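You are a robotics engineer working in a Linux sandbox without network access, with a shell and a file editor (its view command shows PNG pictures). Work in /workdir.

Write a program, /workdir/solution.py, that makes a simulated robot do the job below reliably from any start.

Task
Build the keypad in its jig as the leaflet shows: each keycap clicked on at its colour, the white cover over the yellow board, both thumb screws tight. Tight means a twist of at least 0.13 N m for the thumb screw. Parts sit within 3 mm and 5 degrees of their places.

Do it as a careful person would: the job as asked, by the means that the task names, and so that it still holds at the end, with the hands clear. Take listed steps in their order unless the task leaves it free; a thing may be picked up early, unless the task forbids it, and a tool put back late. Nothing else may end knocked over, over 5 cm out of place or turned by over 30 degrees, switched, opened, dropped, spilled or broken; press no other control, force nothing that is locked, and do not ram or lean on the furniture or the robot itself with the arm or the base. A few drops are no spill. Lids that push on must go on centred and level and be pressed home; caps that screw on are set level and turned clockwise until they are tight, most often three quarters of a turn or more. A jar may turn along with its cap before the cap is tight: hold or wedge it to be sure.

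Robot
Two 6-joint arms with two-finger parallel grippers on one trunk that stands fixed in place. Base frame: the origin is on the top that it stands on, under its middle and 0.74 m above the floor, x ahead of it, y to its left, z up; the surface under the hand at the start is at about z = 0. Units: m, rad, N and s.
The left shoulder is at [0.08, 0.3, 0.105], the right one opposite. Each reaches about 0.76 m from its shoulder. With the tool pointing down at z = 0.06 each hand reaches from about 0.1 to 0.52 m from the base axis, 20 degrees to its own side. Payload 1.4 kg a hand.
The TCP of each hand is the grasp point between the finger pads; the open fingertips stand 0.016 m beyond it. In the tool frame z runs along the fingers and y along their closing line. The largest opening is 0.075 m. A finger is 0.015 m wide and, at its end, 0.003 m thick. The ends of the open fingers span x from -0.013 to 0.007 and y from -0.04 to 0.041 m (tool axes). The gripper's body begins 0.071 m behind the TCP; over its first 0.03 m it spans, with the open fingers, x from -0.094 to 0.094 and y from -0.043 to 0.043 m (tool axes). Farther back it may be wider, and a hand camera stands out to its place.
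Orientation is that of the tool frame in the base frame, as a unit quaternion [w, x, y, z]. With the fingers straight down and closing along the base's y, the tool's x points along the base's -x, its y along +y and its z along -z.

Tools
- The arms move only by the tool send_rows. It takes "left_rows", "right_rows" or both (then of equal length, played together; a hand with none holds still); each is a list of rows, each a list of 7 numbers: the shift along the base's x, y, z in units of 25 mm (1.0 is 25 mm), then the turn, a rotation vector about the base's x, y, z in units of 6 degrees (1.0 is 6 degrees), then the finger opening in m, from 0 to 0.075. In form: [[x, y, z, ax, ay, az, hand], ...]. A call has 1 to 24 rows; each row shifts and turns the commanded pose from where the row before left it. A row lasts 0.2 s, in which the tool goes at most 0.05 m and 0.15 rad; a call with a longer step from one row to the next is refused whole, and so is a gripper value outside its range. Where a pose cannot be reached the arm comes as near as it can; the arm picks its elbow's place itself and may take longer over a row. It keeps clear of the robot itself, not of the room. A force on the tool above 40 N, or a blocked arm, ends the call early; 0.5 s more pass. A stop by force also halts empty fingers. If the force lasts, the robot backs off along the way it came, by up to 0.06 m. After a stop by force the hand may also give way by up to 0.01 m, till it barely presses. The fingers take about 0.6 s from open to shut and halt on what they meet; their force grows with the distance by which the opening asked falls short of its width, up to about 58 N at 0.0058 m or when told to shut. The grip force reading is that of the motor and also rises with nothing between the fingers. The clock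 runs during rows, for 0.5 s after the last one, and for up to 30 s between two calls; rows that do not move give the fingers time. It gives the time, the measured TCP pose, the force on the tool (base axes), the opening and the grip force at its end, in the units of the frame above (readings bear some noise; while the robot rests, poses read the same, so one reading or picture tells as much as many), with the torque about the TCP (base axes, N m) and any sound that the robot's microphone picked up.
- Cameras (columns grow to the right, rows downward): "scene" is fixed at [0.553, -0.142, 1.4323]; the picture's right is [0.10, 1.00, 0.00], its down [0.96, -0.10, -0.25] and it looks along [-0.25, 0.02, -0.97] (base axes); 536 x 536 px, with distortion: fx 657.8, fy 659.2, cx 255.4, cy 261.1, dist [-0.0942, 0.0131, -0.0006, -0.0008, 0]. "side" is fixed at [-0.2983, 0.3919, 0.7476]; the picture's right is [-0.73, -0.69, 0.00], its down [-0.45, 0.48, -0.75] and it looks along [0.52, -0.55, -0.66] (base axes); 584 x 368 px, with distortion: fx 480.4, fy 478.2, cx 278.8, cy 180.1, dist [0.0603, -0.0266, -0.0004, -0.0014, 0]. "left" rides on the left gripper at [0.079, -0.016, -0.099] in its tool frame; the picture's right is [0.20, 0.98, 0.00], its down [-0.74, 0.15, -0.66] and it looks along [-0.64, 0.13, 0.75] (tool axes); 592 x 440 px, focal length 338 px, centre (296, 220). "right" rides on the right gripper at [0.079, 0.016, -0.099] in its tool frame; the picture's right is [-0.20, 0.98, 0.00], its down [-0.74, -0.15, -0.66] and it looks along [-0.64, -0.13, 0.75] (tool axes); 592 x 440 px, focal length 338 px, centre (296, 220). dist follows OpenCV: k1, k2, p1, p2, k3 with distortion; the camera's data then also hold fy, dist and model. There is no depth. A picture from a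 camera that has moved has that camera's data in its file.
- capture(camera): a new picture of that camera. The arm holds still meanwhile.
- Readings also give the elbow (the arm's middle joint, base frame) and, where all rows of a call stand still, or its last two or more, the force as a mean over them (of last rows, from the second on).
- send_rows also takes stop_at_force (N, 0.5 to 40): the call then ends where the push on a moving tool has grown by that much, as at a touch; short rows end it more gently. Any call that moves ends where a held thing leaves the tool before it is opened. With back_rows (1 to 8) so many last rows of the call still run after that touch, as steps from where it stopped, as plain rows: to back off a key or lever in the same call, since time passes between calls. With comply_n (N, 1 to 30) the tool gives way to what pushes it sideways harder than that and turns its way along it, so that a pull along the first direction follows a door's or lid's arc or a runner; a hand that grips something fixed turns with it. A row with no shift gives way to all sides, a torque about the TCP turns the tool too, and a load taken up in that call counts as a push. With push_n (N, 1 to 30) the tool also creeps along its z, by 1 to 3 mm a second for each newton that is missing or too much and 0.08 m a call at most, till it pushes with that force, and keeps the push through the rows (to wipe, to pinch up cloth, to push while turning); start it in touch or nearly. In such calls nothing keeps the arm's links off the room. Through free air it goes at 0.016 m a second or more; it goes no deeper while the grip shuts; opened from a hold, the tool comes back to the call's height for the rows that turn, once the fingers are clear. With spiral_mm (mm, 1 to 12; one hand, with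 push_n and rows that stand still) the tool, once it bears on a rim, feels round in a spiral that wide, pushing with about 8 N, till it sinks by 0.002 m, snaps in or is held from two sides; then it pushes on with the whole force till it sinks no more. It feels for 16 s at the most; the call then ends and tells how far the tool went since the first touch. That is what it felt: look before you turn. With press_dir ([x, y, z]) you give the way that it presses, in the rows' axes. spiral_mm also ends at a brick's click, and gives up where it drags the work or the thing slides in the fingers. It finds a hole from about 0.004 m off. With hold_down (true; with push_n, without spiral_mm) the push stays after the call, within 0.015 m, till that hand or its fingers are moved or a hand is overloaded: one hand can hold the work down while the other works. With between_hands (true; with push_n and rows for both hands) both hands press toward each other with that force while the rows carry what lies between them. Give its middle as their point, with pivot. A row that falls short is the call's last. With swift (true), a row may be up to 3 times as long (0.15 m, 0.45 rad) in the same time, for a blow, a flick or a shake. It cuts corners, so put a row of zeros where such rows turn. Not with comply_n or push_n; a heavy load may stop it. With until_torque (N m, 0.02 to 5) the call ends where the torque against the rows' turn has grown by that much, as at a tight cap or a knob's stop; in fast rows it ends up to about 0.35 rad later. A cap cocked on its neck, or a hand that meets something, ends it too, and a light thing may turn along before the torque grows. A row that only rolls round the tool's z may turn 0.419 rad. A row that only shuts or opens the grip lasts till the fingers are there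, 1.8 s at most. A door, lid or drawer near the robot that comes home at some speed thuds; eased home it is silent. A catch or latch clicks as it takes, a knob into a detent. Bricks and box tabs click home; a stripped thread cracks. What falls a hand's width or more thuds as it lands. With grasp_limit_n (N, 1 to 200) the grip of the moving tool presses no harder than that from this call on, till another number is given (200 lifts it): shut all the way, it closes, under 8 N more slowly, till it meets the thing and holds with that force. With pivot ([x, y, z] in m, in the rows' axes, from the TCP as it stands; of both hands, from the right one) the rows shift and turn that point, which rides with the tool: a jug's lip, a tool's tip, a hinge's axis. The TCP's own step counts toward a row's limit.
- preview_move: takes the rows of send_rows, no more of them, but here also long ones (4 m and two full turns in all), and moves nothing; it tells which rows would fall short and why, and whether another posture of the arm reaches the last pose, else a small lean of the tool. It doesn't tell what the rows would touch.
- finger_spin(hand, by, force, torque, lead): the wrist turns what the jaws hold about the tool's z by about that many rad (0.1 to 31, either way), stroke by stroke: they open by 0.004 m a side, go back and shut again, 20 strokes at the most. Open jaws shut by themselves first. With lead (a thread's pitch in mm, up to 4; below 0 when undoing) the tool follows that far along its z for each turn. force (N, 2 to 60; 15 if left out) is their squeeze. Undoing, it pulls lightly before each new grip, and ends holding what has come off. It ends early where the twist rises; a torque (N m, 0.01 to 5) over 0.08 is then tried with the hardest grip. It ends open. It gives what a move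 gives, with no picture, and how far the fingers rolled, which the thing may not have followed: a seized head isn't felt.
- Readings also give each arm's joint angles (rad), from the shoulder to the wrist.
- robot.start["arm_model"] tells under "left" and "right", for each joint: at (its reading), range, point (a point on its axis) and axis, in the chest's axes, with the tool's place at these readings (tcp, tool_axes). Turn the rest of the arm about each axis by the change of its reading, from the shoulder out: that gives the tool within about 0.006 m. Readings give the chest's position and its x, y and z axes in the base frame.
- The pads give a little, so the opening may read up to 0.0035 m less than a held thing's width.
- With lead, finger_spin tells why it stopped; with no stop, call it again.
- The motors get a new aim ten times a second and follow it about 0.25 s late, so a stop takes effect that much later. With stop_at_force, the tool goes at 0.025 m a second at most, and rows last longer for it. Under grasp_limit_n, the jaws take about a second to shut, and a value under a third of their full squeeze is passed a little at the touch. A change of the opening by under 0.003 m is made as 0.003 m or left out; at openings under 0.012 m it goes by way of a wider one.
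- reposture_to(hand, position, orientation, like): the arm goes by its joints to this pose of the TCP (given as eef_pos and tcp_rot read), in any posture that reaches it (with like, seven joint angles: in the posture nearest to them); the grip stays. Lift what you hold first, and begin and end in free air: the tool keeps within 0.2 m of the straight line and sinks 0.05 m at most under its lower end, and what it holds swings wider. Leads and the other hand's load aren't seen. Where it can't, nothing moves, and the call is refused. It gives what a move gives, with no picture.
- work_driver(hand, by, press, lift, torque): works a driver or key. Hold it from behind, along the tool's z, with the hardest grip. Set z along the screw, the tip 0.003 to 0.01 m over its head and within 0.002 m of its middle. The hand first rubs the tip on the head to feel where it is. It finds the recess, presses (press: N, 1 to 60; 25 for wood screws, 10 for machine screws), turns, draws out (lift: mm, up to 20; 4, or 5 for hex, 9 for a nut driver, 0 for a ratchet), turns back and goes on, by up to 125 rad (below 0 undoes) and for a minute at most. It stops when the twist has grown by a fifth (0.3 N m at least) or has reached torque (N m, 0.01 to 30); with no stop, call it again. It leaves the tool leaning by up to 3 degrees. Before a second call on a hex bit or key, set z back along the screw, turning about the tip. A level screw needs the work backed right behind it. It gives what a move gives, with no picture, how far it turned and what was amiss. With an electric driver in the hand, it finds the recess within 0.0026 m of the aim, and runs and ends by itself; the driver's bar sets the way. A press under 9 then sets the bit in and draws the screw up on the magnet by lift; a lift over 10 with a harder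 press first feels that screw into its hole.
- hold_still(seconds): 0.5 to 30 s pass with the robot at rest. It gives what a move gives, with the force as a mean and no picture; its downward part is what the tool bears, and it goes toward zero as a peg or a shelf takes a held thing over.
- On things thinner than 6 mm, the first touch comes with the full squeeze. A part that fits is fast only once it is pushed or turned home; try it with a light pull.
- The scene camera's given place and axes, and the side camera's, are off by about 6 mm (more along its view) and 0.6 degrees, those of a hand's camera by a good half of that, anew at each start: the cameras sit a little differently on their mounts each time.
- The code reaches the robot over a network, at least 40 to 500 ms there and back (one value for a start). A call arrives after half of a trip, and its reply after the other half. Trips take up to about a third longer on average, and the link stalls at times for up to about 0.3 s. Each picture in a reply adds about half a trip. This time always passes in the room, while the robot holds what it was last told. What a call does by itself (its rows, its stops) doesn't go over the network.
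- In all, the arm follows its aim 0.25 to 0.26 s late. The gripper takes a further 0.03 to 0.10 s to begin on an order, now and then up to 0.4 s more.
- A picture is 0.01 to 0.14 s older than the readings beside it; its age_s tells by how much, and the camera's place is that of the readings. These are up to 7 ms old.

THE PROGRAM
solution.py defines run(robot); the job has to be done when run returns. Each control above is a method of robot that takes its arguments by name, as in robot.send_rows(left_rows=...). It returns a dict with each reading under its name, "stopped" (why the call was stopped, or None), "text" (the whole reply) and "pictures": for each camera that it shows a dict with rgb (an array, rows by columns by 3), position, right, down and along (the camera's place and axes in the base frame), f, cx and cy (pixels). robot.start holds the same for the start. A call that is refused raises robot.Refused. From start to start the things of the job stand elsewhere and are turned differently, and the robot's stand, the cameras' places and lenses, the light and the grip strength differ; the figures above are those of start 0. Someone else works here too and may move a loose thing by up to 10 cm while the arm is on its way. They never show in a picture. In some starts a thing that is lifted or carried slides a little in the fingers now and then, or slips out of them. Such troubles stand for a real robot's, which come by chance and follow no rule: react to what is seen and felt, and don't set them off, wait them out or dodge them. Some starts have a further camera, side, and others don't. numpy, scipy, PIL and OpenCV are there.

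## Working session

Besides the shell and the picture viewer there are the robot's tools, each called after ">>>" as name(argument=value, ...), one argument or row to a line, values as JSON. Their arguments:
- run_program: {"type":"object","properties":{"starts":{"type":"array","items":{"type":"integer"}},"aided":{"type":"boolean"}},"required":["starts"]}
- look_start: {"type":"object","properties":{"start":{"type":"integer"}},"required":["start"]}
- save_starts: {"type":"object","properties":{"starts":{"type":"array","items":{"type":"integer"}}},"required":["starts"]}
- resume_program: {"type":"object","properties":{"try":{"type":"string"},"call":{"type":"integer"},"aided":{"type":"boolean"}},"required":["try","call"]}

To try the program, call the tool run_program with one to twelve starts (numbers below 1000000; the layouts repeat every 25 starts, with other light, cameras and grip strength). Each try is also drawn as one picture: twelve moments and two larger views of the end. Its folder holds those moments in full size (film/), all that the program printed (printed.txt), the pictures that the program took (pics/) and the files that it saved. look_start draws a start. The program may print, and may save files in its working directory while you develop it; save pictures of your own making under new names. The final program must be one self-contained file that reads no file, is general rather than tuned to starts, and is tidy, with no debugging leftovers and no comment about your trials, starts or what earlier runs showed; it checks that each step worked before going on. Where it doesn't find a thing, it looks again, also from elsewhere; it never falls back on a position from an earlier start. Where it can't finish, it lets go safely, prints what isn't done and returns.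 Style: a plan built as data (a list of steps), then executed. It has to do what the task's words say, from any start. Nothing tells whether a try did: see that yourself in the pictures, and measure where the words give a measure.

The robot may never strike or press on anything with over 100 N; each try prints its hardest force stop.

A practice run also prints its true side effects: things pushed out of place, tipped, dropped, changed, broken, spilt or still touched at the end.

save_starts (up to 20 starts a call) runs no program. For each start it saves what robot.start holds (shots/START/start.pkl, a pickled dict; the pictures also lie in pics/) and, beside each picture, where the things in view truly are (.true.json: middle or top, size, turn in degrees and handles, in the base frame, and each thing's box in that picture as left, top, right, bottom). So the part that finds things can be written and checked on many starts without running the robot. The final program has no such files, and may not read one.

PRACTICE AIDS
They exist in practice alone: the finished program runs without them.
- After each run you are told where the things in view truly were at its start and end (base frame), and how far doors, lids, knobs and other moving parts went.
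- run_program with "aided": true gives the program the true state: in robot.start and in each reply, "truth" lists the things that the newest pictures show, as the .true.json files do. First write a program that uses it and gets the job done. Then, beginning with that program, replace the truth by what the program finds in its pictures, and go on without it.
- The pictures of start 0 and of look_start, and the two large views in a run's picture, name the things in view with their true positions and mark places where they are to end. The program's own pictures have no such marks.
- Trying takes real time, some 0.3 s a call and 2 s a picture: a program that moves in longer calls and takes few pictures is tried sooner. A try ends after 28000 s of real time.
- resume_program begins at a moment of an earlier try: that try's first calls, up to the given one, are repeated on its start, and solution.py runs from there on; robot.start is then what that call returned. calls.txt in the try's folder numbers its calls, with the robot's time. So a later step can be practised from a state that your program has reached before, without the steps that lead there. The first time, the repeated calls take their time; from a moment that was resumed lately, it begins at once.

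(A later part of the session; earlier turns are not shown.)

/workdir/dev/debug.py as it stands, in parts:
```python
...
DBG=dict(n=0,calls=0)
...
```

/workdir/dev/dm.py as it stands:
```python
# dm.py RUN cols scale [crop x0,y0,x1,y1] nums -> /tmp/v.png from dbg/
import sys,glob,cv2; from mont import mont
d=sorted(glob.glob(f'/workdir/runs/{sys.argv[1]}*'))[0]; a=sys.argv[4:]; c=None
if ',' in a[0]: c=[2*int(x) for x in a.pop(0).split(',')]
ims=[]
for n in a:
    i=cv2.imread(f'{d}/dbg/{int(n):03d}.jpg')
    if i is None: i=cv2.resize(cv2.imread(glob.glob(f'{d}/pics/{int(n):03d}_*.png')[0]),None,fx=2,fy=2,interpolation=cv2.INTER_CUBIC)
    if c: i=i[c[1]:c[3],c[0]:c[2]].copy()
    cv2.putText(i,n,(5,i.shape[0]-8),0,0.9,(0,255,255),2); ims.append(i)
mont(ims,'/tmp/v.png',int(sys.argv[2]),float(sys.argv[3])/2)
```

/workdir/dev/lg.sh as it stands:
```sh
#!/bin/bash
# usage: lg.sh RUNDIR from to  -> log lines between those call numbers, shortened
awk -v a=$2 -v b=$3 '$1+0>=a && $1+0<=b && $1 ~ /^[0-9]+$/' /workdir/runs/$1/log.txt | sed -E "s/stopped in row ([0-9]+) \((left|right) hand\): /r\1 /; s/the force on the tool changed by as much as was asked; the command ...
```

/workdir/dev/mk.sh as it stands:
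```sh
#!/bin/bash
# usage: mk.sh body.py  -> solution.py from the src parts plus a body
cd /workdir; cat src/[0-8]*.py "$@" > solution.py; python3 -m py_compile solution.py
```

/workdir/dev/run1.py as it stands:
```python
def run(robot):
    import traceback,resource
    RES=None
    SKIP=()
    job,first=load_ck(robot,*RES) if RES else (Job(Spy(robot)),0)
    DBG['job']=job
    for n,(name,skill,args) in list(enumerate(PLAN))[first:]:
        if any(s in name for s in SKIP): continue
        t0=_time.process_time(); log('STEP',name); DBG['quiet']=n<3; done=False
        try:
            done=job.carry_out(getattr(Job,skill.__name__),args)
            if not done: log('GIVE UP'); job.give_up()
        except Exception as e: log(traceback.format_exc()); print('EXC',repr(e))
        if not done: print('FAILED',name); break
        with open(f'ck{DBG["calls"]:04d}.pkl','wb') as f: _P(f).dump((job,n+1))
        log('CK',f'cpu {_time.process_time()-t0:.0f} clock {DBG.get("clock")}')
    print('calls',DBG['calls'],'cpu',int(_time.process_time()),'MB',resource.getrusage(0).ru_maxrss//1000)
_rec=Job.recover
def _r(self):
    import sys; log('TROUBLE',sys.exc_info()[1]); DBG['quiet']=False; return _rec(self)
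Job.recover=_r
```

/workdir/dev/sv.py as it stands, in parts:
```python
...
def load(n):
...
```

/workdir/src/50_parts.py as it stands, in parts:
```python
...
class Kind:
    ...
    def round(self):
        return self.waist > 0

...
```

View /workdir/shots/16/pics/000_scene.png

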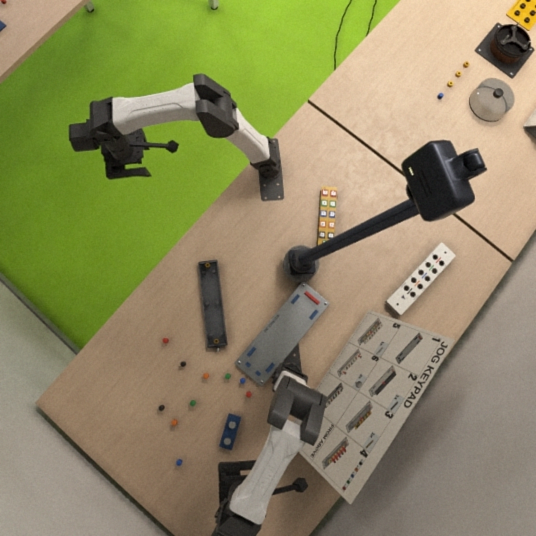

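```bash
cd /workdir; cat src/40_kinematics.py; python3 - <<'E'
import pickle,numpy as np
np.set_printoptions(precision=3,suppress=True)
w=pickle.load(open('/workdir/dev/worlds/41.pkl','rb'))
for n,T in w[0]: print(n,T[:3,3],np.degrees(np.arctan2(T[1,0],T[0,0])).round())
print(w[3][::3])
s=pickle.load(open('/workdir/shots/16/start.pkl','rb'))
print(s['left_eef_pos'],s['right_eef_pos'])
print([(j['range']) for j in s['arm_model']['left']['joints']] if 'joints' in s['arm_model']['left'] else s['arm_model']['left'])
E
```

```text
# ---------------------------------------------------------------- arm kinematics

SIDES = dict(left=1, right=-1)
AXES = np.eye(3)[[2, 1, 1, 1, 0, 2]]
LINKS = np.array([(0.02, 0, 0), (0, 0, 0.264), (-0.06, 0, 0.245), (0, 0, 0.074), (0, 0, 0), (0.044, 0, 0.1663)])
LIMITS = np.array([(-2.58, 2.58), (-1.53, 2.05), (0.5, 3.05), (-1.535, 1.535), (-1.53, 1.53), (-2.059, 2.059)])
FOREARM, KINK = np.hypot(*LINKS[2, ::2]), np.arctan2(*LINKS[2, ::2])
DOWN = np.diag([-1.0, 1.0, -1.0])


def shoulder(side):
    return np.array([0.06, 0.3 * SIDES[side], 0.105])


def link_frames(side, joints, flaws=None):
    """The poses at the six joints and, last, of the tool; each can have a small flaw, in its own axes."""
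    frames, T = [], pose(shoulder(side))
    for n, rotation in enumerate(turn(AXES * joints[:, None])):
        frames.append(T if flaws is None else T @ flaws[n])
        T = frames[-1] @ pose(rotation @ LINKS[n], rotation)
    return frames + [T if flaws is None else T @ flaws[6]]


def posture_of(side, T):
    """Tool poses as swing, radius of the wrist, height of the tool, pitch, sideways lean and roll."""
    x, y, _ = np.moveaxis(T[..., :3, 3] - T[..., :3, :3] @ LINKS[5] - shoulder(side), -1, 0)
    T, radius = np.moveaxis(T, (-2, -1), (0, 1)), np.hypot(x, y)
    out, across = (x * T[0, :3] + y * T[1, :3]) / radius, (x * T[1, :3] - y * T[0, :3]) / radius
    return np.array([np.arctan2(y, x), radius, T[2, 3], np.arctan2(out[2], T[2, 2]) % (2 * np.pi),
                     -np.arcsin(np.clip(across[2], -1, 1)), np.arctan2(across[0], across[1])])


def pose_of(side, posture):
    swing, radius, height, pitch, lean, roll = posture
    rotation = Rotation.from_euler("ZYX", (swing, pitch, lean)).as_matrix() @ turn(UP * roll)
    x, y, _ = shoulder(side) + radius * np.array([np.cos(swing), np.sin(swing), 0]) + rotation @ LINKS[5]
    return pose((x, y, height), rotation)


def joints_for(side, T):
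    """The joint angles that put the tool at T; where it is too far, the elbow is past its limit."""
    swing, radius, height, pitch, lean, roll = posture_of(side, T)
    r = radius - LINKS[0, 0] - LINKS[3, 2] * np.sin(pitch)
    z = height - T[..., 2, :3] @ LINKS[5] - shoulder(side)[2] - LINKS[3, 2] * np.cos(pitch)
    upper = LINKS[1, 2]
    bend = np.arccos(np.clip((r * r + z * z - upper ** 2 - FOREARM ** 2) / (2 * upper * FOREARM), -1, 1))
    lift = np.arctan2(r, z) - np.arctan2(FOREARM * np.sin(bend), upper + FOREARM * np.cos(bend))
    return np.stack([swing, lift, bend - KINK, pitch - lift - bend + KINK, lean, roll], -1)


def distance(a, b):
    """About how far the hand goes between two sets of joint angles."""
    return abs(b - a) @ (0.45, 0.3, 0.3, 0.2, 0.2, 0.15)


def slack(joints):
    """How far the joints are from their nearest limit, in rad."""
    return np.minimum(joints - LIMITS[:, 0], LIMITS[:, 1] - joints).min(-1)


jig [0.065 0.186 0.   ] 44.0
leaflet [-0.024  0.414  0.   ] 108.0
case [ 0.254  0.085 -0.   ] 92.0
screw block [0.233 0.436 0.   ] -112.0
cover [-0.347  0.071  0.   ] 39.0
board [-0.1   -0.133  0.013] 79.0
blue keycap [ 0.187  0.305 -0.   ] 0.0
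red keycap [0.174 0.343 0.   ] 0.0
green keycap [0.227 0.289 0.   ] 0.0
orange keycap [ 0.287  0.283 -0.   ] -0.0
blue keycap [0.376 0.506 0.   ] -0.0
green keycap [ 0.328  0.353 -0.   ] 0.0
black keycap [0.347 0.246 0.   ] 0.0
black keycap [ 0.414  0.359 -0.   ] 0.0
thumb screw [0.241 0.457 0.004] -112.0
thumb screw [0.224 0.417 0.004] -112.0
orange keycap [ 0.382  0.401 -0.   ] 0.0
red keycap [0.393 0.178 0.   ] 0.0
[[-0.48  -0.057]
 [-0.03  -0.438]
 [ 0.507  0.06 ]
 [ 0.747  0.345]
 [ 0.363  0.741]
 [-0.024  0.666]]
[0.1575, 0.5371, 0.1299] [0.3997, -0.2969, 0.1308]
{'at': [-1.0294, 0.02286, 0.0, 1.78547, 1.34111, 1.57795, -1.02067], 'range': [[-2.58309, 3.01942], [-1.53589, 2.05949], [0.0, 0.0], [0.03491, 3.05433], [-1.53589, 1.53589], [0.03491, 3.10669], [-2.05949, 2.05949]], 'point': [[0.06, 0.3, -0.0409], [0.0703, 0.3171, 0.0], [0.0703, 0.3171, 0.0], [0.0734, 0.3223, 0.264], [0.2034, 0.5385, 0.2646], [0.2235, 0.5718, 0.1903], [0.2028, 0.5379, 0.1553]], 'axis': [[0.0, 0.0, -1.0], [-0.857, 0.5154, 0.0], [0.0, 0.0, 0.0], [-0.857, 0.5154, 0.0], [-0.857, 0.5154, 0.0], [0.5154, 0.8569, -0.0078], [0.0101, 0.003, 0.9999]], 'slides': [False, False, False, False, False, False, False], 'tcp': [0.1574, 0.5371, 0.0248], 'tool_axes': [[-0.9999, -0.0086, 0.0101], [-0.0086, 1.0, -0.0029], [-0.0101, -0.003, -0.9999]]}
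```

```bash
cd /workdir; cat > dev/nodrop.py <<'E'
STRAYS_REAL=True
def SCHEME(kind,n): return 0,'jig'
DBG["cap"]=1100
E
dev/mk.sh dev/debug.py dev/trace.py dev/nodrop.py dev/drop.py dev/run1.py; python3 -c "import solution" && echo ok; rm -rf runs/037*/pics runs/037*/dbg runs/03[3-6]*/dbg; df -h /workdir | tail -1
```

```text
ok
/dev/vda        252G  6.5G   75G   8% /
```

>>> run_program(
  starts=[200,201,206,207,211,212,215,218,220,222,223,224],
  aided=true,
)

```text
start 200: the program ran to its end; ended at 1184 s after 538 calls; force stops 0; side effects: none; picture: runs/040_start200/film.png
truly, at the start (base frame, m): grey keypad case middle [0.152, -0.003, 0.016], turned 98.0 degrees; yellow keypad board middle [0.274, 0.174, 0.019], turned -94.0 degrees; white keypad cover middle [0.471, 0.225, 0.011], turned 29.0 degrees; red keycap middle [0.161, -0.446, 0.008], turned -144.0 degrees; red keycap middle [0.241, -0.195, 0.008], turned -109.0 degrees; green keycap middle [0.301, -0.306, 0.008], turned -171.0 degrees; green keycap middle [0.229, -0.357, 0.008], turned -108.0 degrees; blue keycap middle [0.228, -0.473, 0.008], turned 93.0 degrees; blue keycap middle [0.336, -0.391, 0.008], turned -92.0 degrees; orange keycap middle [0.237, -0.293, 0.008], turned 78.0 degrees; orange keycap middle [0.275, -0.534, 0.008], turned 47.0 degrees; black keycap middle [0.239, -0.396, 0.008], turned 169.0 degrees; black keycap middle [0.201, -0.437, 0.008], turned 121.0 degrees; thumb screw middle [0.412, -0.399, 0.017], turned -105.0 degrees; thumb screw middle [0.401, -0.441, 0.017], turned -105.0 degrees; board rest middle [0.274, 0.174, 0.007], turned -94.0 degrees
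truly, at the end (base frame, m): grey keypad case middle [0.334, -0.137, 0.024], turned -90.0 degrees; yellow keypad board middle [0.335, -0.131, 0.032], turned -90.0 degrees; white keypad cover middle [0.334, -0.13, 0.031], turned -90.0 degrees; red keycap middle [0.347, -0.057, 0.04], turned -69.0 degrees; red keycap middle [0.322, -0.057, 0.04], turned -95.0 degrees; green keycap middle [0.322, -0.089, 0.04], turned -82.0 degrees; green keycap middle [0.347, -0.089, 0.04], turned -48.0 degrees; blue keycap middle [0.347, -0.121, 0.04], turned 138.0 degrees; blue keycap middle [0.322, -0.121, 0.04], turned 13.0 degrees; orange keycap middle [0.322, -0.153, 0.04], turned 168.0 degrees; orange keycap middle [0.347, -0.153, 0.04], turned 107.0 degrees; black keycap middle [0.322, -0.185, 0.04], turned -72.0 degrees; black keycap middle [0.347, -0.185, 0.04], turned 151.0 degrees; thumb screw middle [0.334, -0.025, 0.046], turned -28.0 degrees; thumb screw middle [0.334, -0.237, 0.046], turned -105.0 degrees; screw block middle [0.408, -0.42, 0.007], turned -106.0 degrees
Trouble: the cover does not go home
calls 538 cpu 74 MB 186

start 201: the program ran to its end; ended at 1145 s after 514 calls; force stops 0; side effects: none; picture: runs/040_start201/film.png
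truly, at the start (base frame, m): grey keypad case middle [0.096, 0.142, 0.016], turned -154.0 degrees; yellow keypad board middle [0.237, 0.353, 0.019], turned -96.0 degrees; white keypad cover middle [0.366, 0.164, 0.011], turned 89.0 degrees; red keycap middle [0.237, -0.413, 0.008], turned -39.0 degrees; red keycap middle [0.35, -0.168, 0.008], turned -66.0 degrees; green keycap middle [0.22, -0.193, 0.008], turned -58.0 degrees; green keycap middle [0.317, -0.237, 0.008], turned -55.0 degrees; blue keycap middle [0.246, -0.458, 0.008], turned 159.0 degrees; blue keycap middle [0.307, -0.297, 0.008], turned -118.0 degrees; orange keycap middle [0.154, -0.21, 0.008], turned -78.0 degrees; orange keycap middle [0.221, -0.498, 0.008], turned 34.0 degrees; black keycap middle [0.135, -0.31, 0.008], turned -139.0 degrees; black keycap middle [0.355, -0.408, 0.008], turned 46.0 degrees; thumb screw middle [0.191, -0.095, 0.013], turned -2.0 degrees; thumb screw middle [0.44, -0.285, 0.017], turned -70.0 degrees; screw block middle [0.432, -0.265, 0.007], turned -70.0 degrees
truly, at the end (base frame, m): grey keypad case middle [0.284, 0.014, 0.024], turned -90.0 degrees; yellow keypad board middle [0.285, 0.02, 0.032], turned -90.0 degrees; white keypad cover middle [0.284, 0.02, 0.031], turned -90.0 degrees; red keycap middle [0.297, 0.094, 0.04], turned -9.0 degrees; red keycap middle [0.272, 0.094, 0.04], turned 69.0 degrees; green keycap middle [0.272, 0.062, 0.04], turned -133.0 degrees; green keycap middle [0.297, 0.062, 0.04], turned -70.0 degrees; blue keycap middle [0.297, 0.03, 0.04], turned -141.0 degrees; blue keycap middle [0.272, 0.03, 0.04], turned -28.0 degrees; orange keycap middle [0.272, -0.002, 0.04], turned -3.0 degrees; orange keycap middle [0.297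, -0.002, 0.04], turned 33.0 degrees; black keycap middle [0.272, -0.034, 0.04], turned -155.0 degrees; black keycap middle [0.297, -0.034, 0.04], turned 45.0 degrees; thumb screw middle [0.284, 0.126, 0.046], turned -19.0 degrees; thumb screw middle [0.284, -0.086, 0.046], turned -46.0 degrees; board rest middle [0.237, 0.353, 0.007], turned -96.0 degrees
calls 514 cpu 74 MB 186

start 206: the program ran to its end; ended at 996 s after 472 calls; force stops 0; side effects: none; picture: runs/040_start206/film.png
truly, at the start (base frame, m): grey keypad case middle [0.218, -0.049, 0.016], turned -103.0 degrees; yellow keypad board middle [0.222, 0.197, 0.019], turned -85.0 degrees; white keypad cover middle [0.423, 0.061, 0.011], turned -95.0 degrees; red keycap middle [0.12, -0.457, 0.008], turned -107.0 degrees; red keycap middle [0.44, -0.254, 0.008], turned 13.0 degrees; green keycap middle [0.155, -0.236, 0.008], turned -52.0 degrees; green keycap middle [0.256, -0.409, 0.008], turned -53.0 degrees; blue keycap middle [0.339, -0.435, 0.008], turned 43.0 degrees; blue keycap middle [0.123, -0.388, 0.008], turned -151.0 degrees; orange keycap middle [0.26, -0.269, 0.008], turned -102.0 degrees; orange keycap middle [0.317, -0.528, 0.008], turned -8.0 degrees; black keycap middle [0.308, -0.387, 0.008], turned -161.0 degrees; black keycap middle [0.179, -0.48, 0.008], turned -119.0 degrees; thumb screw middle [0.385, -0.378, 0.017], turned -90.0 degrees; thumb screw middle [0.354, -0.318, 0.013], turned 124.0 degrees; board rest middle [0.222, 0.197, 0.007], turned -85.0 degrees
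truly, at the end (base frame, m): grey keypad case middle [0.334, -0.137, 0.024], turned -90.0 degrees; yellow keypad board middle [0.335, -0.131, 0.032], turned -90.0 degrees; white keypad cover middle [0.334, -0.13, 0.031], turned -90.0 degrees; red keycap middle [0.347, -0.057, 0.04], turned -1.0 degrees; red keycap middle [0.322, -0.057, 0.04], turned -122.0 degrees; green keycap middle [0.322, -0.089, 0.04], turned 38.0 degrees; green keycap middle [0.347, -0.089, 0.04], turned -8.0 degrees; blue keycap middle [0.322, -0.121, 0.04], turned 147.0 degrees; blue keycap middle [0.347, -0.121, 0.04], turned 165.0 degrees; orange keycap middle [0.322, -0.153, 0.04], turned -27.0 degrees; orange keycap middle [0.347, -0.153, 0.04], turned 52.0 degrees; black keycap middle [0.322, -0.185, 0.04], turned -63.0 degrees; black keycap middle [0.347, -0.185, 0.04], turned -74.0 degrees; thumb screw middle [0.335, -0.237, 0.046], turned -85.0 degrees; thumb screw middle [0.334, -0.025, 0.046], turned 173.0 degrees; board rest middle [0.222, 0.197, 0.007], turned -85.0 degrees
Trouble: the black keycap is not where it was
calls 472 cpu 73 MB 185

start 207: the program ran to its end; ended at 1020 s after 452 calls; force stops 0; side effects: none; picture: runs/040_start207/film.png
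truly, at the start (base frame, m): grey keypad case middle [0.229, -0.064, 0.016], turned -94.0 degrees; yellow keypad board middle [0.263, 0.179, 0.019], turned -89.0 degrees; white keypad cover middle [0.433, 0.257, 0.011], turned 52.0 degrees; red keycap middle [0.054, -0.477, 0.008], turned 81.0 degrees; red keycap middle [0.414, -0.245, 0.008], turned 31.0 degrees; green keycap middle [0.206, -0.257, 0.008], turned -26.0 degrees; green keycap middle [0.251, -0.42, 0.008], turned 76.0 degrees; blue keycap middle [0.206, -0.491, 0.008], turned 4.0 degrees; blue keycap middle [0.175, -0.43, 0.008], turned 54.0 degrees; orange keycap middle [0.384, -0.305, 0.008], turned -124.0 degrees; orange keycap middle [0.359, -0.64, 0.008], turned -78.0 degrees; black keycap middle [0.284, -0.364, 0.008], turned 113.0 degrees; black keycap middle [0.257, -0.513, 0.008], turned -52.0 degrees; thumb screw middle [0.387, -0.411, 0.017], turned -96.0 degrees; thumb screw middle [0.382, -0.455, 0.017], turned -96.0 degrees; screw block middle [0.385, -0.433, 0.007], turned -96.0 degrees
truly, at the end (base frame, m): grey keypad case middle [0.335, -0.137, 0.024], turned -90.0 degrees; yellow keypad board middle [0.335, -0.13, 0.032], turned -90.0 degrees; white keypad cover middle [0.335, -0.13, 0.031], turned -90.0 degrees; red keycap middle [0.347, -0.056, 0.04], turned -175.0 degrees; red keycap middle [0.322, -0.056, 0.04], turned 32.0 degrees; green keycap middle [0.322, -0.088, 0.04], turned 79.0 degrees; green keycap middle [0.347, -0.088, 0.04], turned 120.0 degrees; blue keycap middle [0.348, -0.12, 0.04], turned 79.0 degrees; blue keycap middle [0.323, -0.12, 0.04], turned -157.0 degrees; orange keycap middle [0.323, -0.152, 0.04], turned 41.0 degrees; orange keycap middle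 [0.348, -0.152, 0.04], turned -108.0 degrees; black keycap middle [0.323, -0.184, 0.04], turned 52.0 degrees; black keycap middle [0.348, -0.184, 0.04], turned -22.0 degrees; thumb screw middle [0.334, -0.024, 0.046], turned -30.0 degrees; thumb screw middle [0.336, -0.236, 0.046], turned -90.0 degrees; screw block middle [0.388, -0.432, 0.007], turned -97.0 degrees
calls 452 cpu 64 MB 189

start 211: the program ran to its end; ended at 1166 s after 458 calls; force stops 0; side effects: none; picture: runs/040_start211/film.png
truly, at the start (base frame, m): grey keypad case middle [0.124, 0.008, 0.016], turned -97.0 degrees; yellow keypad board middle [0.191, 0.41, 0.019], turned -56.0 degrees; white keypad cover middle [0.439, 0.526, 0.011], turned -27.0 degrees; red keycap middle [0.266, -0.169, 0.008], turned 116.0 degrees; red keycap middle [0.334, -0.115, 0.008], turned 42.0 degrees; green keycap middle [0.343, -0.076, 0.008], turned -63.0 degrees; green keycap middle [0.229, -0.161, 0.008], turned -109.0 degrees; blue keycap middle [0.251, -0.26, 0.008], turned 144.0 degrees; blue keycap middle [0.199, -0.235, 0.008], turned -148.0 degrees; orange keycap middle [0.267, -0.053, 0.008], turned 126.0 degrees; orange keycap middle [0.292, -0.284, 0.008], turned -118.0 degrees; black keycap middle [0.235, -0.098, 0.008], turned -90.0 degrees; black keycap middle [0.325, -0.221, 0.008], turned -66.0 degrees; thumb screw middle [0.404, -0.105, 0.017], turned -93.0 degrees; thumb screw middle [0.41, -0.203, 0.013], turned 79.0 degrees; leaflet middle [0.507, 0.202, 0.133], turned -88.0 degrees
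truly, at the end (base frame, m): grey keypad case middle [0.335, 0.113, 0.024], turned -90.0 degrees; yellow keypad board middle [0.335, 0.12, 0.032], turned -90.0 degrees; white keypad cover middle [0.335, 0.119, 0.031], turned -90.0 degrees; red keycap middle [0.348, 0.194, 0.04], turned 174.0 degrees; red keycap middle [0.323, 0.194, 0.04], turned 147.0 degrees; green keycap middle [0.323, 0.162, 0.04], turned 41.0 degrees; green keycap middle [0.348, 0.162, 0.04], turned -35.0 degrees; blue keycap middle [0.348, 0.13, 0.04], turned -171.0 degrees; blue keycap middle [0.323, 0.13, 0.04], turned 135.0 degrees; orange keycap middle [0.323, 0.098, 0.04], turned 126.0 degrees; orange keycap middle [0.348, 0.098, 0.04], turned -119.0 degrees; black keycap middle [0.323, 0.066, 0.04], turned -31.0 degrees; black keycap middle [0.348, 0.066, 0.04], turned -81.0 degrees; thumb screw middle [0.335, 0.225, 0.046], turned -124.0 degrees; thumb screw middle [0.335, 0.013, 0.046], turned 154.0 degrees; board rest middle [0.191, 0.41, 0.007], turned -56.0 degrees
calls 458 cpu 74 MB 181

start 212: the program ran to its end; ended at 1116 s after 508 calls; force stops 0; side effects: none; picture: runs/040_start212/film.png
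truly, at the start (base frame, m): grey keypad case middle [0.227, 0.194, 0.016], turned -91.0 degrees; yellow keypad board middle [0.202, 0.43, 0.019], turned -126.0 degrees; white keypad cover middle [0.391, 0.376, 0.011], turned -63.0 degrees; red keycap middle [0.24, -0.069, 0.008], turned 36.0 degrees; red keycap middle [0.306, 0.012, 0.008], turned 92.0 degrees; green keycap middle [0.142, 0.074, 0.008], turned -67.0 degrees; green keycap middle [0.426, -0.13, 0.008], turned -85.0 degrees; blue keycap middle [0.299, -0.179, 0.008], turned -37.0 degrees; blue keycap middle [0.111, -0.05, 0.008], turned 33.0 degrees; orange keycap middle [0.46, -0.019, 0.008], turned 90.0 degrees; orange keycap middle [0.227, -0.175, 0.008], turned 94.0 degrees; black keycap middle [0.396, 0.051, 0.008], turned -24.0 degrees; black keycap middle [0.483, -0.149, 0.008], turned -53.0 degrees; thumb screw middle [0.434, 0.031, 0.013], turned -151.0 degrees; thumb screw middle [0.512, -0.099, 0.013], turned -163.0 degrees; leaflet middle [0.59, 0.192, 0.133], turned -90.0 degrees
truly, at the end (base frame, m): grey keypad case middle [0.335, 0.163, 0.024], turned -90.0 degrees; yellow keypad board middle [0.335, 0.17, 0.032], turned -90.0 degrees; white keypad cover middle [0.335, 0.17, 0.031], turned -90.0 degrees; red keycap middle [0.348, 0.244, 0.04], turned 81.0 degrees; red keycap middle [0.323, 0.244, 0.04], turned 167.0 degrees; green keycap middle [0.323, 0.212, 0.04], turned -52.0 degrees; green keycap middle [0.348, 0.212, 0.04], turned -25.0 degrees; blue keycap middle [0.347, 0.18, 0.04], turned 68.0 degrees; blue keycap middle [0.322, 0.18, 0.04], turned 32.0 degrees; orange keycap middle [0.322, 0.148, 0.04], turned 147.0 degrees; orange keycap middle [0.347, 0.148,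 0.04], turned -161.0 degrees; black keycap middle [0.322, 0.116, 0.04], turned -99.0 degrees; black keycap middle [0.347, 0.116, 0.04], turned -54.0 degrees; thumb screw middle [0.335, 0.276, 0.046], turned -3.0 degrees; thumb screw middle [0.334, 0.064, 0.046], turned 153.0 degrees; board rest middle [0.202, 0.43, 0.007], turned -126.0 degrees
Trouble: the green keycap is not where it was
calls 508 cpu 91 MB 209

start 215: the program ran to its end; ended at 1189 s after 533 calls; force stops 0; side effects: none; picture: runs/040_start215/film.png
truly, at the start (base frame, m): grey keypad case middle [0.114, 0.08, 0.016], turned 100.0 degrees; yellow keypad board middle [0.281, 0.322, 0.019], turned -117.0 degrees; white keypad cover middle [0.408, 0.397, 0.011], turned -88.0 degrees; red keycap middle [0.25, -0.233, 0.008], turned -161.0 degrees; red keycap middle [0.221, 0.032, 0.008], turned -153.0 degrees; green keycap middle [0.257, 0.111, 0.008], turned -40.0 degrees; green keycap middle [0.417, -0.154, 0.008], turned 150.0 degrees; blue keycap middle [0.501, -0.225, 0.008], turned -7.0 degrees; blue keycap middle [0.064, -0.138, 0.008], turned -12.0 degrees; orange keycap middle [0.405, -0.052, 0.008], turned -70.0 degrees; orange keycap middle [0.173, -0.183, 0.008], turned -164.0 degrees; black keycap middle [0.182, -0.129, 0.008], turned 165.0 degrees; black keycap middle [0.232, -0.136, 0.008], turned -115.0 degrees; thumb screw middle [0.474, -0.049, 0.017], turned -106.0 degrees; thumb screw middle [0.462, -0.092, 0.017], turned -106.0 degrees; board rest middle [0.281, 0.322, 0.007], turned -117.0 degrees
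truly, at the end (base frame, m): grey keypad case middle [0.334, 0.113, 0.024], turned -90.0 degrees; yellow keypad board middle [0.334, 0.12, 0.032], turned -90.0 degrees; white keypad cover middle [0.335, 0.119, 0.031], turned -90.0 degrees; red keycap middle [0.347, 0.194, 0.04], turned -70.0 degrees; red keycap middle [0.322, 0.194, 0.04], turned -115.0 degrees; green keycap middle [0.322, 0.162, 0.04], turned -55.0 degrees; green keycap middle [0.347, 0.162, 0.04], turned -91.0 degrees; blue keycap middle [0.347, 0.13, 0.04], turned 8.0 degrees; blue keycap middle [0.322, 0.13, 0.04], turned -118.0 degrees; orange keycap middle [0.322, 0.098, 0.04], turned -10.0 degrees; orange keycap middle [0.347, 0.098, 0.04], turned 105.0 degrees; black keycap middle [0.347, 0.066, 0.04], turned 75.0 degrees; black keycap middle [0.322, 0.066, 0.04], turned 140.0 degrees; thumb screw middle [0.334, 0.226, 0.046], turned -133.0 degrees; thumb screw middle [0.334, 0.014, 0.046], turned -113.0 degrees; board rest middle [0.281, 0.322, 0.007], turned -117.0 degrees
Trouble: the red keycap is not where it was
calls 533 cpu 102 MB 240

start 218: the program ran to its end; ended at 1006 s after 491 calls; force stops 0; side effects: none; picture: runs/040_start218/film.png
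truly, at the start (base frame, m): grey keypad case middle [0.176, -0.106, 0.016], turned -54.0 degrees; yellow keypad board middle [0.222, 0.172, 0.019], turned -52.0 degrees; white keypad cover middle [0.47, 0.161, 0.011], turned -97.0 degrees; red keycap middle [0.142, -0.417, 0.008], turned -72.0 degrees; red keycap middle [0.357, -0.327, 0.008], turned 118.0 degrees; green keycap middle [0.125, -0.26, 0.008], turned 54.0 degrees; green keycap middle [0.277, -0.441, 0.008], turned -119.0 degrees; blue keycap middle [0.143, -0.489, 0.008], turned -112.0 degrees; blue keycap middle [0.174, -0.302, 0.008], turned 80.0 degrees; orange keycap middle [0.258, -0.307, 0.008], turned -71.0 degrees; orange keycap middle [0.096, -0.466, 0.008], turned -137.0 degrees; black keycap middle [0.308, -0.371, 0.008], turned 113.0 degrees; black keycap middle [0.326, -0.492, 0.008], turned -120.0 degrees; thumb screw middle [0.265, -0.356, 0.013], turned 110.0 degrees; thumb screw middle [0.37, -0.483, 0.013], turned 51.0 degrees; board rest middle [0.222, 0.172, 0.007], turned -52.0 degrees
truly, at the end (base frame, m): grey keypad case middle [0.335, -0.136, 0.024], turned -90.0 degrees; yellow keypad board middle [0.335, -0.13, 0.032], turned -90.0 degrees; white keypad cover middle [0.336, -0.13, 0.031], turned -90.0 degrees; red keycap middle [0.348, -0.056, 0.04], turned 3.0 degrees; red keycap middle [0.323, -0.056, 0.04], turned 149.0 degrees; green keycap middle [0.323, -0.088, 0.04], turned -7.0 degrees; green keycap middle [0.348, -0.088, 0.04], turned -73.0 degrees; blue keycap middle [0.348, -0.12, 0.04], turned -36.0 degrees; blue keycap middle [0.323, -0.12, 0.04], turned -145.0 degrees; orange keycap middle [0.323, -0.152, 0.04], turned 19.0 degrees; orange keycap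 middle [0.348, -0.152, 0.04], turned -32.0 degrees; black keycap middle [0.323, -0.184, 0.04], turned -143.0 degrees; black keycap middle [0.348, -0.184, 0.04], turned -75.0 degrees; thumb screw middle [0.335, -0.024, 0.046], turned -167.0 degrees; thumb screw middle [0.336, -0.236, 0.046], turned 67.0 degrees; screw block middle [0.385, -0.4, 0.007], turned -90.0 degrees
calls 491 cpu 70 MB 186

start 220: the program ran to its end; ended at 1203 s after 513 calls; force stops 0; side effects: none; picture: runs/040_start220/film.png
truly, at the start (base frame, m): grey keypad case middle [0.166, 0.139, 0.016], turned -92.0 degrees; yellow keypad board middle [0.171, 0.484, 0.019], turned -102.0 degrees; white keypad cover middle [0.462, 0.573, 0.011], turned -73.0 degrees; red keycap middle [0.134, -0.101, 0.008], turned -123.0 degrees; red keycap middle [0.248, 0.044, 0.008], turned -143.0 degrees; green keycap middle [0.293, -0.086, 0.008], turned 89.0 degrees; green keycap middle [0.335, 0.006, 0.008], turned -68.0 degrees; blue keycap middle [0.434, -0.185, 0.008], turned 23.0 degrees; blue keycap middle [0.336, -0.133, 0.008], turned -122.0 degrees; orange keycap middle [0.444, -0.058, 0.008], turned -70.0 degrees; orange keycap middle [0.361, -0.207, 0.008], turned -12.0 degrees; black keycap middle [0.296, -0.045, 0.008], turned -114.0 degrees; black keycap middle [0.408, -0.243, 0.008], turned 99.0 degrees; thumb screw middle [0.418, 0.01, 0.013], turned 124.0 degrees; thumb screw middle [0.51, -0.162, 0.013], turned -77.0 degrees; leaflet middle [0.567, 0.192, 0.133], turned -83.0 degrees
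truly, at the end (base frame, m): grey keypad case middle [0.334, 0.164, 0.024], turned -90.0 degrees; yellow keypad board middle [0.335, 0.17, 0.032], turned -90.0 degrees; white keypad cover middle [0.334, 0.17, 0.031], turned -90.0 degrees; red keycap middle [0.347, 0.244, 0.04], turned -107.0 degrees; red keycap middle [0.322, 0.244, 0.04], turned -82.0 degrees; green keycap middle [0.347, 0.212, 0.04], turned 75.0 degrees; green keycap middle [0.322, 0.212, 0.04], turned -37.0 degrees; blue keycap middle [0.347, 0.18, 0.04], turned 128.0 degrees; blue keycap middle [0.322, 0.18, 0.04], turned 88.0 degrees; orange keycap middle [0.322, 0.148, 0.04], turned 6.0 degrees; orange keycap middle [0.347, 0.148, 0.04], turned 87.0 degrees; black keycap middle [0.322, 0.116, 0.04], turned -129.0 degrees; black keycap middle [0.347, 0.116, 0.04], turned 174.0 degrees; thumb screw middle [0.334, 0.276, 0.046], turned 149.0 degrees; thumb screw middle [0.335, 0.064, 0.046], turned -78.0 degrees; board rest middle [0.171, 0.484, 0.007], turned -102.0 degrees
Trouble: the orange keycap is not where it was
calls 513 cpu 86 MB 175

start 222: the program ran to its end; ended at 795 s after 635 calls; force stops 0; side effects: none; picture: runs/040_start222/film.png
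truly, at the start (base frame, m): grey keypad case middle [0.245, 0.137, 0.016], turned -89.0 degrees; yellow keypad board middle [0.216, 0.402, 0.019], turned -85.0 degrees; white keypad cover middle [0.472, 0.524, 0.011], turned 176.0 degrees; red keycap middle [0.124, -0.128, 0.008], turned 85.0 degrees; red keycap middle [0.336, 0.01, 0.008], turned 102.0 degrees; green keycap middle [0.125, 0.086, 0.008], turned -85.0 degrees; green keycap middle [0.34, -0.115, 0.008], turned -91.0 degrees; blue keycap middle [0.34, -0.25, 0.008], turned 110.0 degrees; blue keycap middle [0.194, -0.041, 0.008], turned -75.0 degrees; orange keycap middle [0.307, -0.061, 0.008], turned -85.0 degrees; orange keycap middle [0.275, -0.278, 0.008], turned -138.0 degrees; black keycap middle [0.135, -0.03, 0.008], turned -93.0 degrees; black keycap middle [0.469, -0.15, 0.008], turned 146.0 degrees; thumb screw middle [0.509, -0.085, 0.013], turned -79.0 degrees; thumb screw middle [0.404, -0.013, 0.013], turned -50.0 degrees; leaflet middle [0.553, 0.2, 0.133], turned -89.0 degrees
truly, at the end (base frame, m): grey keypad case middle [0.335, 0.163, 0.024], turned -90.0 degrees; yellow keypad board middle [0.22, 0.4, 0.019], turned 95.0 degrees; white keypad cover middle [0.472, 0.524, 0.011], turned 176.0 degrees; red keycap middle [0.124, -0.128, 0.008], turned 85.0 degrees; red keycap middle [0.336, 0.01, 0.008], turned 102.0 degrees; green keycap middle [0.125, 0.086, 0.008], turned -85.0 degrees; green keycap middle [0.34, -0.115, 0.008], turned -91.0 degrees; blue keycap middle [0.34, -0.25, 0.008], turned 110.0 degrees; blue keycap middle [0.194, -0.041, 0.008], turned -75.0 degrees; orange keycap middle [0.307, -0.061, 0.008], turned -85.0 degrees; orange keycap middle [0.275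, -0.278, 0.008], turned -138.0 degrees; black keycap middle [0.135, -0.03, 0.008], turned -93.0 degrees; black keycap middle [0.469, -0.15, 0.008], turned 146.0 degrees; thumb screw middle [0.509, -0.085, 0.013], turned -79.0 degrees; thumb screw middle [0.404, -0.013, 0.013], turned -50.0 degrees; board rest middle [0.217, 0.403, 0.007], turned -85.0 degrees
Trouble: the case slipped out of the fingers
Trouble: the board does not go home
Trouble: the board does not go home
Trouble: the board does not go home
Trouble: the board does not go home
Trouble: the board does not go home
Trouble: the board does not go home
FAILED set the board onto its pins
calls 635 cpu 112 MB 187

start 223: the program ran to its end; ended at 1058 s after 499 calls; force stops 0; side effects: none; picture: runs/040_start223/film.png
truly, at the start (base frame, m): grey keypad case middle [0.192, 0.177, 0.016], turned 97.0 degrees; yellow keypad board middle [0.229, 0.493, 0.019], turned -100.0 degrees; white keypad cover middle [0.509, 0.482, 0.011], turned -59.0 degrees; red keycap middle [0.181, -0.257, 0.008], turned -173.0 degrees; red keycap middle [0.288, -0.041, 0.008], turned 8.0 degrees; green keycap middle [0.164, -0.053, 0.008], turned -122.0 degrees; green keycap middle [0.242, -0.051, 0.008], turned -39.0 degrees; blue keycap middle [0.401, -0.288, 0.008], turned 86.0 degrees; blue keycap middle [0.146, -0.162, 0.008], turned 54.0 degrees; orange keycap middle [0.201, 0.009, 0.008], turned -122.0 degrees; orange keycap middle [0.238, -0.313, 0.008], turned 41.0 degrees; black keycap middle [0.29, -0.077, 0.008], turned 114.0 degrees; black keycap middle [0.245, -0.128, 0.008], turned -131.0 degrees; thumb screw middle [0.38, -0.023, 0.017], turned -85.0 degrees; thumb screw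 middle [0.396, -0.139, 0.013], turned -27.0 degrees; leaflet middle [0.538, 0.089, 0.133], turned -95.0 degrees
truly, at the end (base frame, m): grey keypad case middle [0.335, 0.163, 0.024], turned -90.0 degrees; yellow keypad board middle [0.335, 0.169, 0.032], turned -90.0 degrees; white keypad cover middle [0.335, 0.17, 0.031], turned -90.0 degrees; red keycap middle [0.347, 0.243, 0.04], turned -38.0 degrees; red keycap middle [0.322, 0.243, 0.04], turned 68.0 degrees; green keycap middle [0.347, 0.211, 0.04], turned -32.0 degrees; green keycap middle [0.322, 0.211, 0.04], turned -55.0 degrees; blue keycap middle [0.347, 0.179, 0.04], turned -139.0 degrees; blue keycap middle [0.322, 0.179, 0.04], turned -66.0 degrees; orange keycap middle [0.322, 0.147, 0.04], turned -122.0 degrees; orange keycap middle [0.347, 0.147, 0.04], turned -169.0 degrees; black keycap middle [0.322, 0.115, 0.04], turned 54.0 degrees; black keycap middle [0.347, 0.115, 0.04], turned -177.0 degrees; thumb screw middle [0.334, 0.276, 0.046], turned -72.0 degrees; thumb screw middle [0.335, 0.064, 0.046], turned 101.0 degrees; board rest middle [0.23, 0.493, 0.007], turned -100.0 degrees
calls 499 cpu 89 MB 182

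start 224: the program ran to its end; ended at 765 s after 485 calls; force stops 0; side effects: pad cover is still touched; picture: runs/040_start224/film.png
truly, at the start (base frame, m): grey keypad case middle [0.214, 0.161, 0.016], turned -100.0 degrees; yellow keypad board middle [0.149, 0.461, 0.019], turned -71.0 degrees; white keypad cover middle [0.48, 0.465, 0.011], turned 84.0 degrees; red keycap middle [0.26, -0.136, 0.008], turned -101.0 degrees; red keycap middle [0.356, -0.052, 0.008], turned -81.0 degrees; green keycap middle [0.288, -0.017, 0.008], turned -55.0 degrees; green keycap middle [0.259, -0.094, 0.008], turned -103.0 degrees; blue keycap middle [0.425, -0.3, 0.008], turned 173.0 degrees; blue keycap middle [0.062, -0.05, 0.008], turned 79.0 degrees; orange keycap middle [0.3, -0.078, 0.008], turned -54.0 degrees; orange keycap middle [0.249, -0.288, 0.008], turned 126.0 degrees; black keycap middle [0.161, -0.054, 0.008], turned 21.0 degrees; black keycap middle [0.345, -0.136, 0.008], turned 7.0 degrees; thumb screw middle [0.426, -0.101, 0.017], turned -110.0 degrees; thumb screw middle [0.411, -0.142, 0.017], turned -110.0 degrees; screw block middle [0.419, -0.121, 0.007], turned -110.0 degrees
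truly, at the end (base frame, m): grey keypad case middle [0.338, 0.164, 0.028], turned -90.0 degrees; yellow keypad board middle [0.279, 0.168, 0.015], turned -90.0 degrees; white keypad cover middle [0.225, 0.172, 0.086], turned -91.0 degrees; red keycap middle [0.287, 0.242, 0.027], turned -128.0 degrees; red keycap middle [0.264, 0.242, 0.017], turned -155.0 degrees; green keycap middle [0.264, 0.21, 0.017], turned -58.0 degrees; green keycap middle [0.287, 0.21, 0.027], turned 64.0 degrees; blue keycap middle [0.287, 0.178, 0.027], turned -56.0 degrees; blue keycap middle [0.264, 0.178, 0.017], turned 51.0 degrees; orange keycap middle [0.264, 0.146, 0.017], turned -141.0 degrees; orange keycap middle [0.287, 0.146, 0.027], turned -99.0 degrees; black keycap middle [0.264, 0.114, 0.017], turned 40.0 degrees; black keycap middle [0.287, 0.114, 0.027], turned 69.0 degrees; thumb screw middle [0.426, -0.101, 0.017], turned -110.0 degrees; thumb screw middle [0.411, -0.142, 0.017], turned -110.0 degrees; board rest middle [0.149, 0.461, 0.007], turned -71.0 degrees
Trouble: the cover does not go home
Trouble: the left arm fell short
Trouble: the left arm fell short
Trouble: the left arm fell short
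Trouble: the left arm fell short
Trouble: the left arm fell short
Trouble: the left arm fell short
Trouble: the left arm fell short
Trouble: the left arm fell short
FAILED put on the cover
calls 485 cpu 113 MB 174
```

```bash
cd /workdir; grep "LOST\|STOCK\|TROUBLE\|IDENT\|STEP\|GIVE\| pick \| put " runs/040_start222/log.txt | cut -c1-200 | head -16;  dev/lg.sh 040_start222 60 125 190
```

```text
   0 STEP check the cameras
   0 STEP find the jig
  23 STEP find the parts
  23 STOCK missing [] | screw block [384.1 -101.5 -0.0 yaw 89.7 tilt 0.0] | case [242.2 143.6 -0.1 yaw -89.3 tilt 0.0] | board [214.2 403.3 13.0 yaw -84.9 tilt 0.0] | cover [469.7 524.3 0.0 yaw 176.4 
  23 STEP set the case into the jig
  23  pick case [242.2 143.6 -0.1 yaw -89.3 tilt 0.0] left bite 0.056 cost 1.2 lean -0
  30 TROUBLE the case slipped out of the fingers
  40 LOST case [([0.246, 0.134, 0.016], -88.0, 0)]
  40 STOCK missing [] | case [243.8 141.3 0.0 yaw -88.4 tilt 0.0]
  40  pick case [243.8 141.3 0.0 yaw -88.4 tilt 0.0] left bite 0.056 cost 1.7 lean 0
  48  put case [333.0 169.8 8.0 yaw -90.0 tilt 0.0] 0.008 cost 2.1 tool x [0.01, 1.0, 0.0]
  59 STEP set the board onto its pins
  59  pick board [214.5 403.5 13.0 yaw -84.9 tilt 0.0] left bite 0.046 cost 1.0 lean 0
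  67  put board [332.3 170.6 25.9 yaw -90.2 tilt 0.0] 0.0055 cost 2.2 tool x [0.01, 1.0, 0.0]
 135 TROUBLE the board does not go home
 136  put board [214.2 403.3 13.0 yaw 95.1 tilt 0.0] 0.0 cost 1.2 tool x [0.08, -1.0, 0.0]
 62 look jig 0.76 board 0.90 [213.9 403.9 13.0 yaw -84.9 tilt 0.0] TRUE [216.0 402.0 13.0 yaw -85.0 tilt 0.0] 0
 64 lowered [ 0.3 -0.1 -0.5][-0. 0.1 -0.3] [-0.1 0.3 0.2]
 65 shut 0.0449
 67 look board* 0.89 jig 0.71 [213.2 404.2 52.1 yaw -84.8 tilt 0.3] TRUE [216.0 403.0 51.0 yaw -85.0 tilt 0.0] 0
 67 grip [-0.4 0.6 -0.9][-0.1 -0.2 -0.4] 0.0449
 67 put board [332.3 170.6 25.9 yaw -90.2 tilt 0.0] 0.0055 cost 2.2 tool x [0.01, 1.0, 0.0]
 70 look board* 0.90 jig 1.00 case 1.00 off [-1.6 -3.8 33.4][-0.3 -0.2 0.1] TRUE [ 2. -2.5 32.5] tilt 0,0
 72 look board* 0.90 jig 0.98 case 0.63 off [-0.6 -0.1 7.4][-0.1 -0. 0.7] TRUE [ 2. -1.5 6.5] tilt 0,0
 73 {'stopped': "r8 FORCE"}
 74 contact [-1.3 1.7 3.9][ 0.4 -0. -0.1] [ 0.1 0.6 -0.2]
 75 look board* 0.90 jig 1.00 case 0.49 off [-1. 1.6 3.7][ 1.3 0. -0.2] TRUE [2. 0.5 2.5] tilt 2,0
 75 MISSED board 0.0055
 77 look board* 0.89 jig 0.99 case 0.68 off [-0.3 1.9 8.3][ 0.2 0.2 -0.1] TRUE [ 2. -0.5 6.5] tilt 1,0
 78 {'stopped': "r9 FORCE"}
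 79 contact [-1.1 2.1 3.2][0.6 0.1 0.1] [ 0.3 -0.6 1.3]
 80 look board* 0.90 jig 0.98 case 0.56 off [-1.2 2.3 3.6][1.4 0.1 0.1] TRUE [1. 0.5 2.5] tilt 2,0
 80 MISSED board 0.0055
 82 look board* 0.90 jig 0.97 case 0.70 off [0.2 0.3 8.9][-0. -0. 0.1] TRUE [ 2. -1.5 7.5] tilt 1,0
 83 {'stopped': "r6 FORCE"}
 84 contact [-0.4 -0.9 6.3][ 0.1 0.1 -0.1] [-1. 0.6 -0.2]
 85 look board* 0.88 jig 0.98 case 0.65 off [-0.2 -0.6 6.5][-0.2 0.1 0.1] TRUE [ 2. -1.5 5.5] tilt 0,0
 85 MISSED board 0.0055
 87 look board* 0.89 jig 0.98 case 0.67 off [-0.4 -0.4 8.4][-0.1 -0. 0.1] TRUE [ 2. -2.5 6.5] tilt 0,0
 88 {'stopped': "r5 FORCE"}
 89 contact [-0.4 0.6 6.1][-0.1 0.1 0. ] [-0.2 -1.1 1.3]
 90 look board* 0.90 jig 0.99 case 0.67 off [-0.5 0.4 6.4][-0.3 0.1 0. ] TRUE [ 2. -1.5 5.5] tilt 0,0
 90 MISSED board 0.0055
 92 look board* 0.89 jig 0.98 case 0.69 off [-0.3 -0.4 7.5][-0.2 0. -0.1] TRUE [ 2. -1.5 5.5] tilt 0,0
 93 {'stopped': "r6 FORCE"}
 94 contact [1. 0. 6.5][-0.3 0. 0.2] [-1.1 0.9 -0.4]
 95 look board* 0.90 jig 0.98 case 0.68 off [ 0.7 -0.1 6.6][-0.4 -0. 0.1] TRUE [ 3. -2.5 5.5] tilt 0,0
 95 MISSED board 0.0055
 97 look board* 0.90 jig 0.99 case 0.69 off [-0.1 -0.3 8.3][-0.1 0.1 0.1] TRUE [ 2. -2.5 6.5] tilt 1,0
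 98 {'stopped': "r6 FORCE"}
 99 contact [-0.7 -0.9 6.5][-0.1 0.2 -0.1] [ 0.4 -0.3 2. ]
 100 look board* 0.91 jig 0.99 case 0.68 off [-0.5 -0.7 6.5][-0.3 0.2 -0. ] TRUE [ 2. -2.5 5.5] tilt 1,0
 100 MISSED board 0.0055
 102 look board* 0.89 jig 0.97 case 0.58 off [ 0.5 -0.8 9.4][-0.2 0.2 -0. ] TRUE [ 3. -2.5 7.5] tilt 1,0
 103 {'stopped': "r8 FORCE"}
 104 contact [-0.9 2.7 3.7][ 1.2 -0.3 0.2] [-0.3 0.3 0.5]
 105 look board* 0.90 jig 0.99 case 0.50 off [-0.9 2.4 3.8][ 1.6 -0.2 0.2] TRUE [1. 0.5 2.5] tilt 2,0
 105 MISSED board 0.0055
 107 look board* 0.90 jig 1.00 case 0.68 off [-0.1 0.8 8. ][ 0.4 -0.1 -0. ] TRUE [ 2. -1.5 6.5] tilt 1,0
 108 {'stopped': "r6 FORCE"}
 109 contact [-0.8 -1.1 6.4][ 0.2 -0.1 0.2] [-1.1 0.9 0. ]
 110 look board* 0.90 jig 0.99 case 0.68 off [-0.5 -0.8 6.5][-0.2 -0.1 0.2] TRUE [ 2. -2.5 5.5] tilt 0,0
 110 MISSED board 0.0055
 112 look board* 0.89 jig 0.99 case 0.63 off [-0. 0.5 7.9][-0.1 0.1 -0.1] TRUE [ 3. -1.5 6.5] tilt 0,0
 113 {'stopped': "r7 FORCE"}
 114 contact [-0.7 3.5 3.7][0.5 0. 0.2] [-0.5 -0.8 0.1]
 115 look board* 0.91 jig 1.00 case 0.53 off [-0.9 3.2 3.9][1.4 0. 0.1] TRUE [ 1. -0.5 2.5] tilt 2,0
 115 MISSED board 0.0055
 117 look board* 0.89 jig 0.98 case 0.63 off [0.1 0.1 8.9][ 0.5 0.1 -0. ] TRUE [ 3. -2.5 7.5] tilt 1,0
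 118 {'stopped': "r6 FORCE"}
 119 contact [ 0.1 -1.1 6.3][-0. 0.4 -0.1] [0. 0.7 0.2]
 120 look board* 0.89 jig 1.00 case 0.63 off [ 0.2 -0.8 6.4][-0.3 0.4 0.1] TRUE [ 3. -3.5 5.5] tilt 1,0
 120 MISSED board 0.0055
 122 look board* 0.89 jig 0.97 case 0.68 off [-0.7 0.1 8.2][ 0.1 -0. -0. ] TRUE [ 2. -2.5 6.5] tilt 1,0
 123 {'stopped': "r7 FORCE"}
 124 contact [-1.4 3.1 3.4][ 0.4 -0.2 0.3] [-0.4 0.1 -1.3]
 125 look board* 0.88 jig 1.00 case 0.58 off [-1.5 2.8 3.7][ 1.3 -0.1 0.2] TRUE [ 2. -0.5 2.5] tilt 2,0
 125 MISSED board 0.0055
```

```bash
cd /workdir/dev; ls ../runs/040_start222/dbg | tr '\n' ' ' | cut -c1-300; python3 dm.py 040_start222 2 1.15 70 72 75 85; dev=1; cd ..; dev/lg.sh 040_start222 40 59 190
```

```text
026.jpg 043.jpg 048.jpg 051.jpg 053.jpg 056.jpg 059.jpg 062.jpg 067.jpg 070.jpg 072.jpg 075.jpg 077.jpg 080.jpg 082.jpg 085.jpg 087.jpg 090.jpg 092.jpg 095.jpg 097.jpg 100.jpg 102.jpg 105.jpg 107.jpg 110.jpg 112.jpg 115.jpg 117.jpg 120.jpg 122.jpg 125.jpg 127.jpg 130.jpg 132.jpg 135.jpg 140.jpg 144.
 40 LOST case [([0.246, 0.134, 0.016], -88.0, 0)]
 40 gland 0.08
 40 gland 0.136
 40 STOCK missing [] | case [243.8 141.3 0.0 yaw -88.4 tilt 0.0]
 40 pick case [243.8 141.3 0.0 yaw -88.4 tilt 0.0] left bite 0.056 cost 1.7 lean 0
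 43 look jig 0.63 case 0.89 [243.5 141.2 0.1 yaw -88.5 tilt 0.0] TRUE [245.8 140.5 0.5 yaw -88.0 tilt 0.0] 0
 45 lowered [-1.2 1. -0.9][ 0.1 -0.1 -0.3] [0.5 0.3 0.3]
 46 shut 0.0554
 48 look case* 0.92 jig 0.73 [244.2 141.5 46.2 yaw -88.6 tilt 0.1] TRUE [246.9 139.5 45.5 yaw -89.0 tilt 0.0] 0
 48 grip [ 0.1 0.4 -1.5][-0.1 -0. -0.5] 0.0554
 48 put case [333.0 169.8 8.0 yaw -90.0 tilt 0.0] 0.008 cost 2.1 tool x [0.01, 1.0, 0.0]
 51 look case* 0.87 jig 1.00 off [ 1.5 2. 37.4][0. 0.1 0.2]
 53 look case* 0.84 jig 0.98 off [ 0.1 1.6 10.6][-0. 0.2 0.2]
 54 {'stopped': "r13 FORCE"}
 55 contact [-0.6 0.8 1.1][ 0.4 -0.2 -0.1] [-0.6 1.2 0.4]
 56 look case* 0.87 jig 0.96 off [-0.7 1. 0.8][-0.2 -0.2 -0.1]
 56 SEATED case 0.008
 59 look jig 0.96 case 0.81 off [-0.7 0.7 1. ][-0.2 -0. -0.1]
 59 CK cpu 8 clock 110.1
 59 STEP set the board onto its pins
 59 pick board [214.5 403.5 13.0 yaw -84.9 tilt 0.0] left bite 0.046 cost 1.0 lean 0
```

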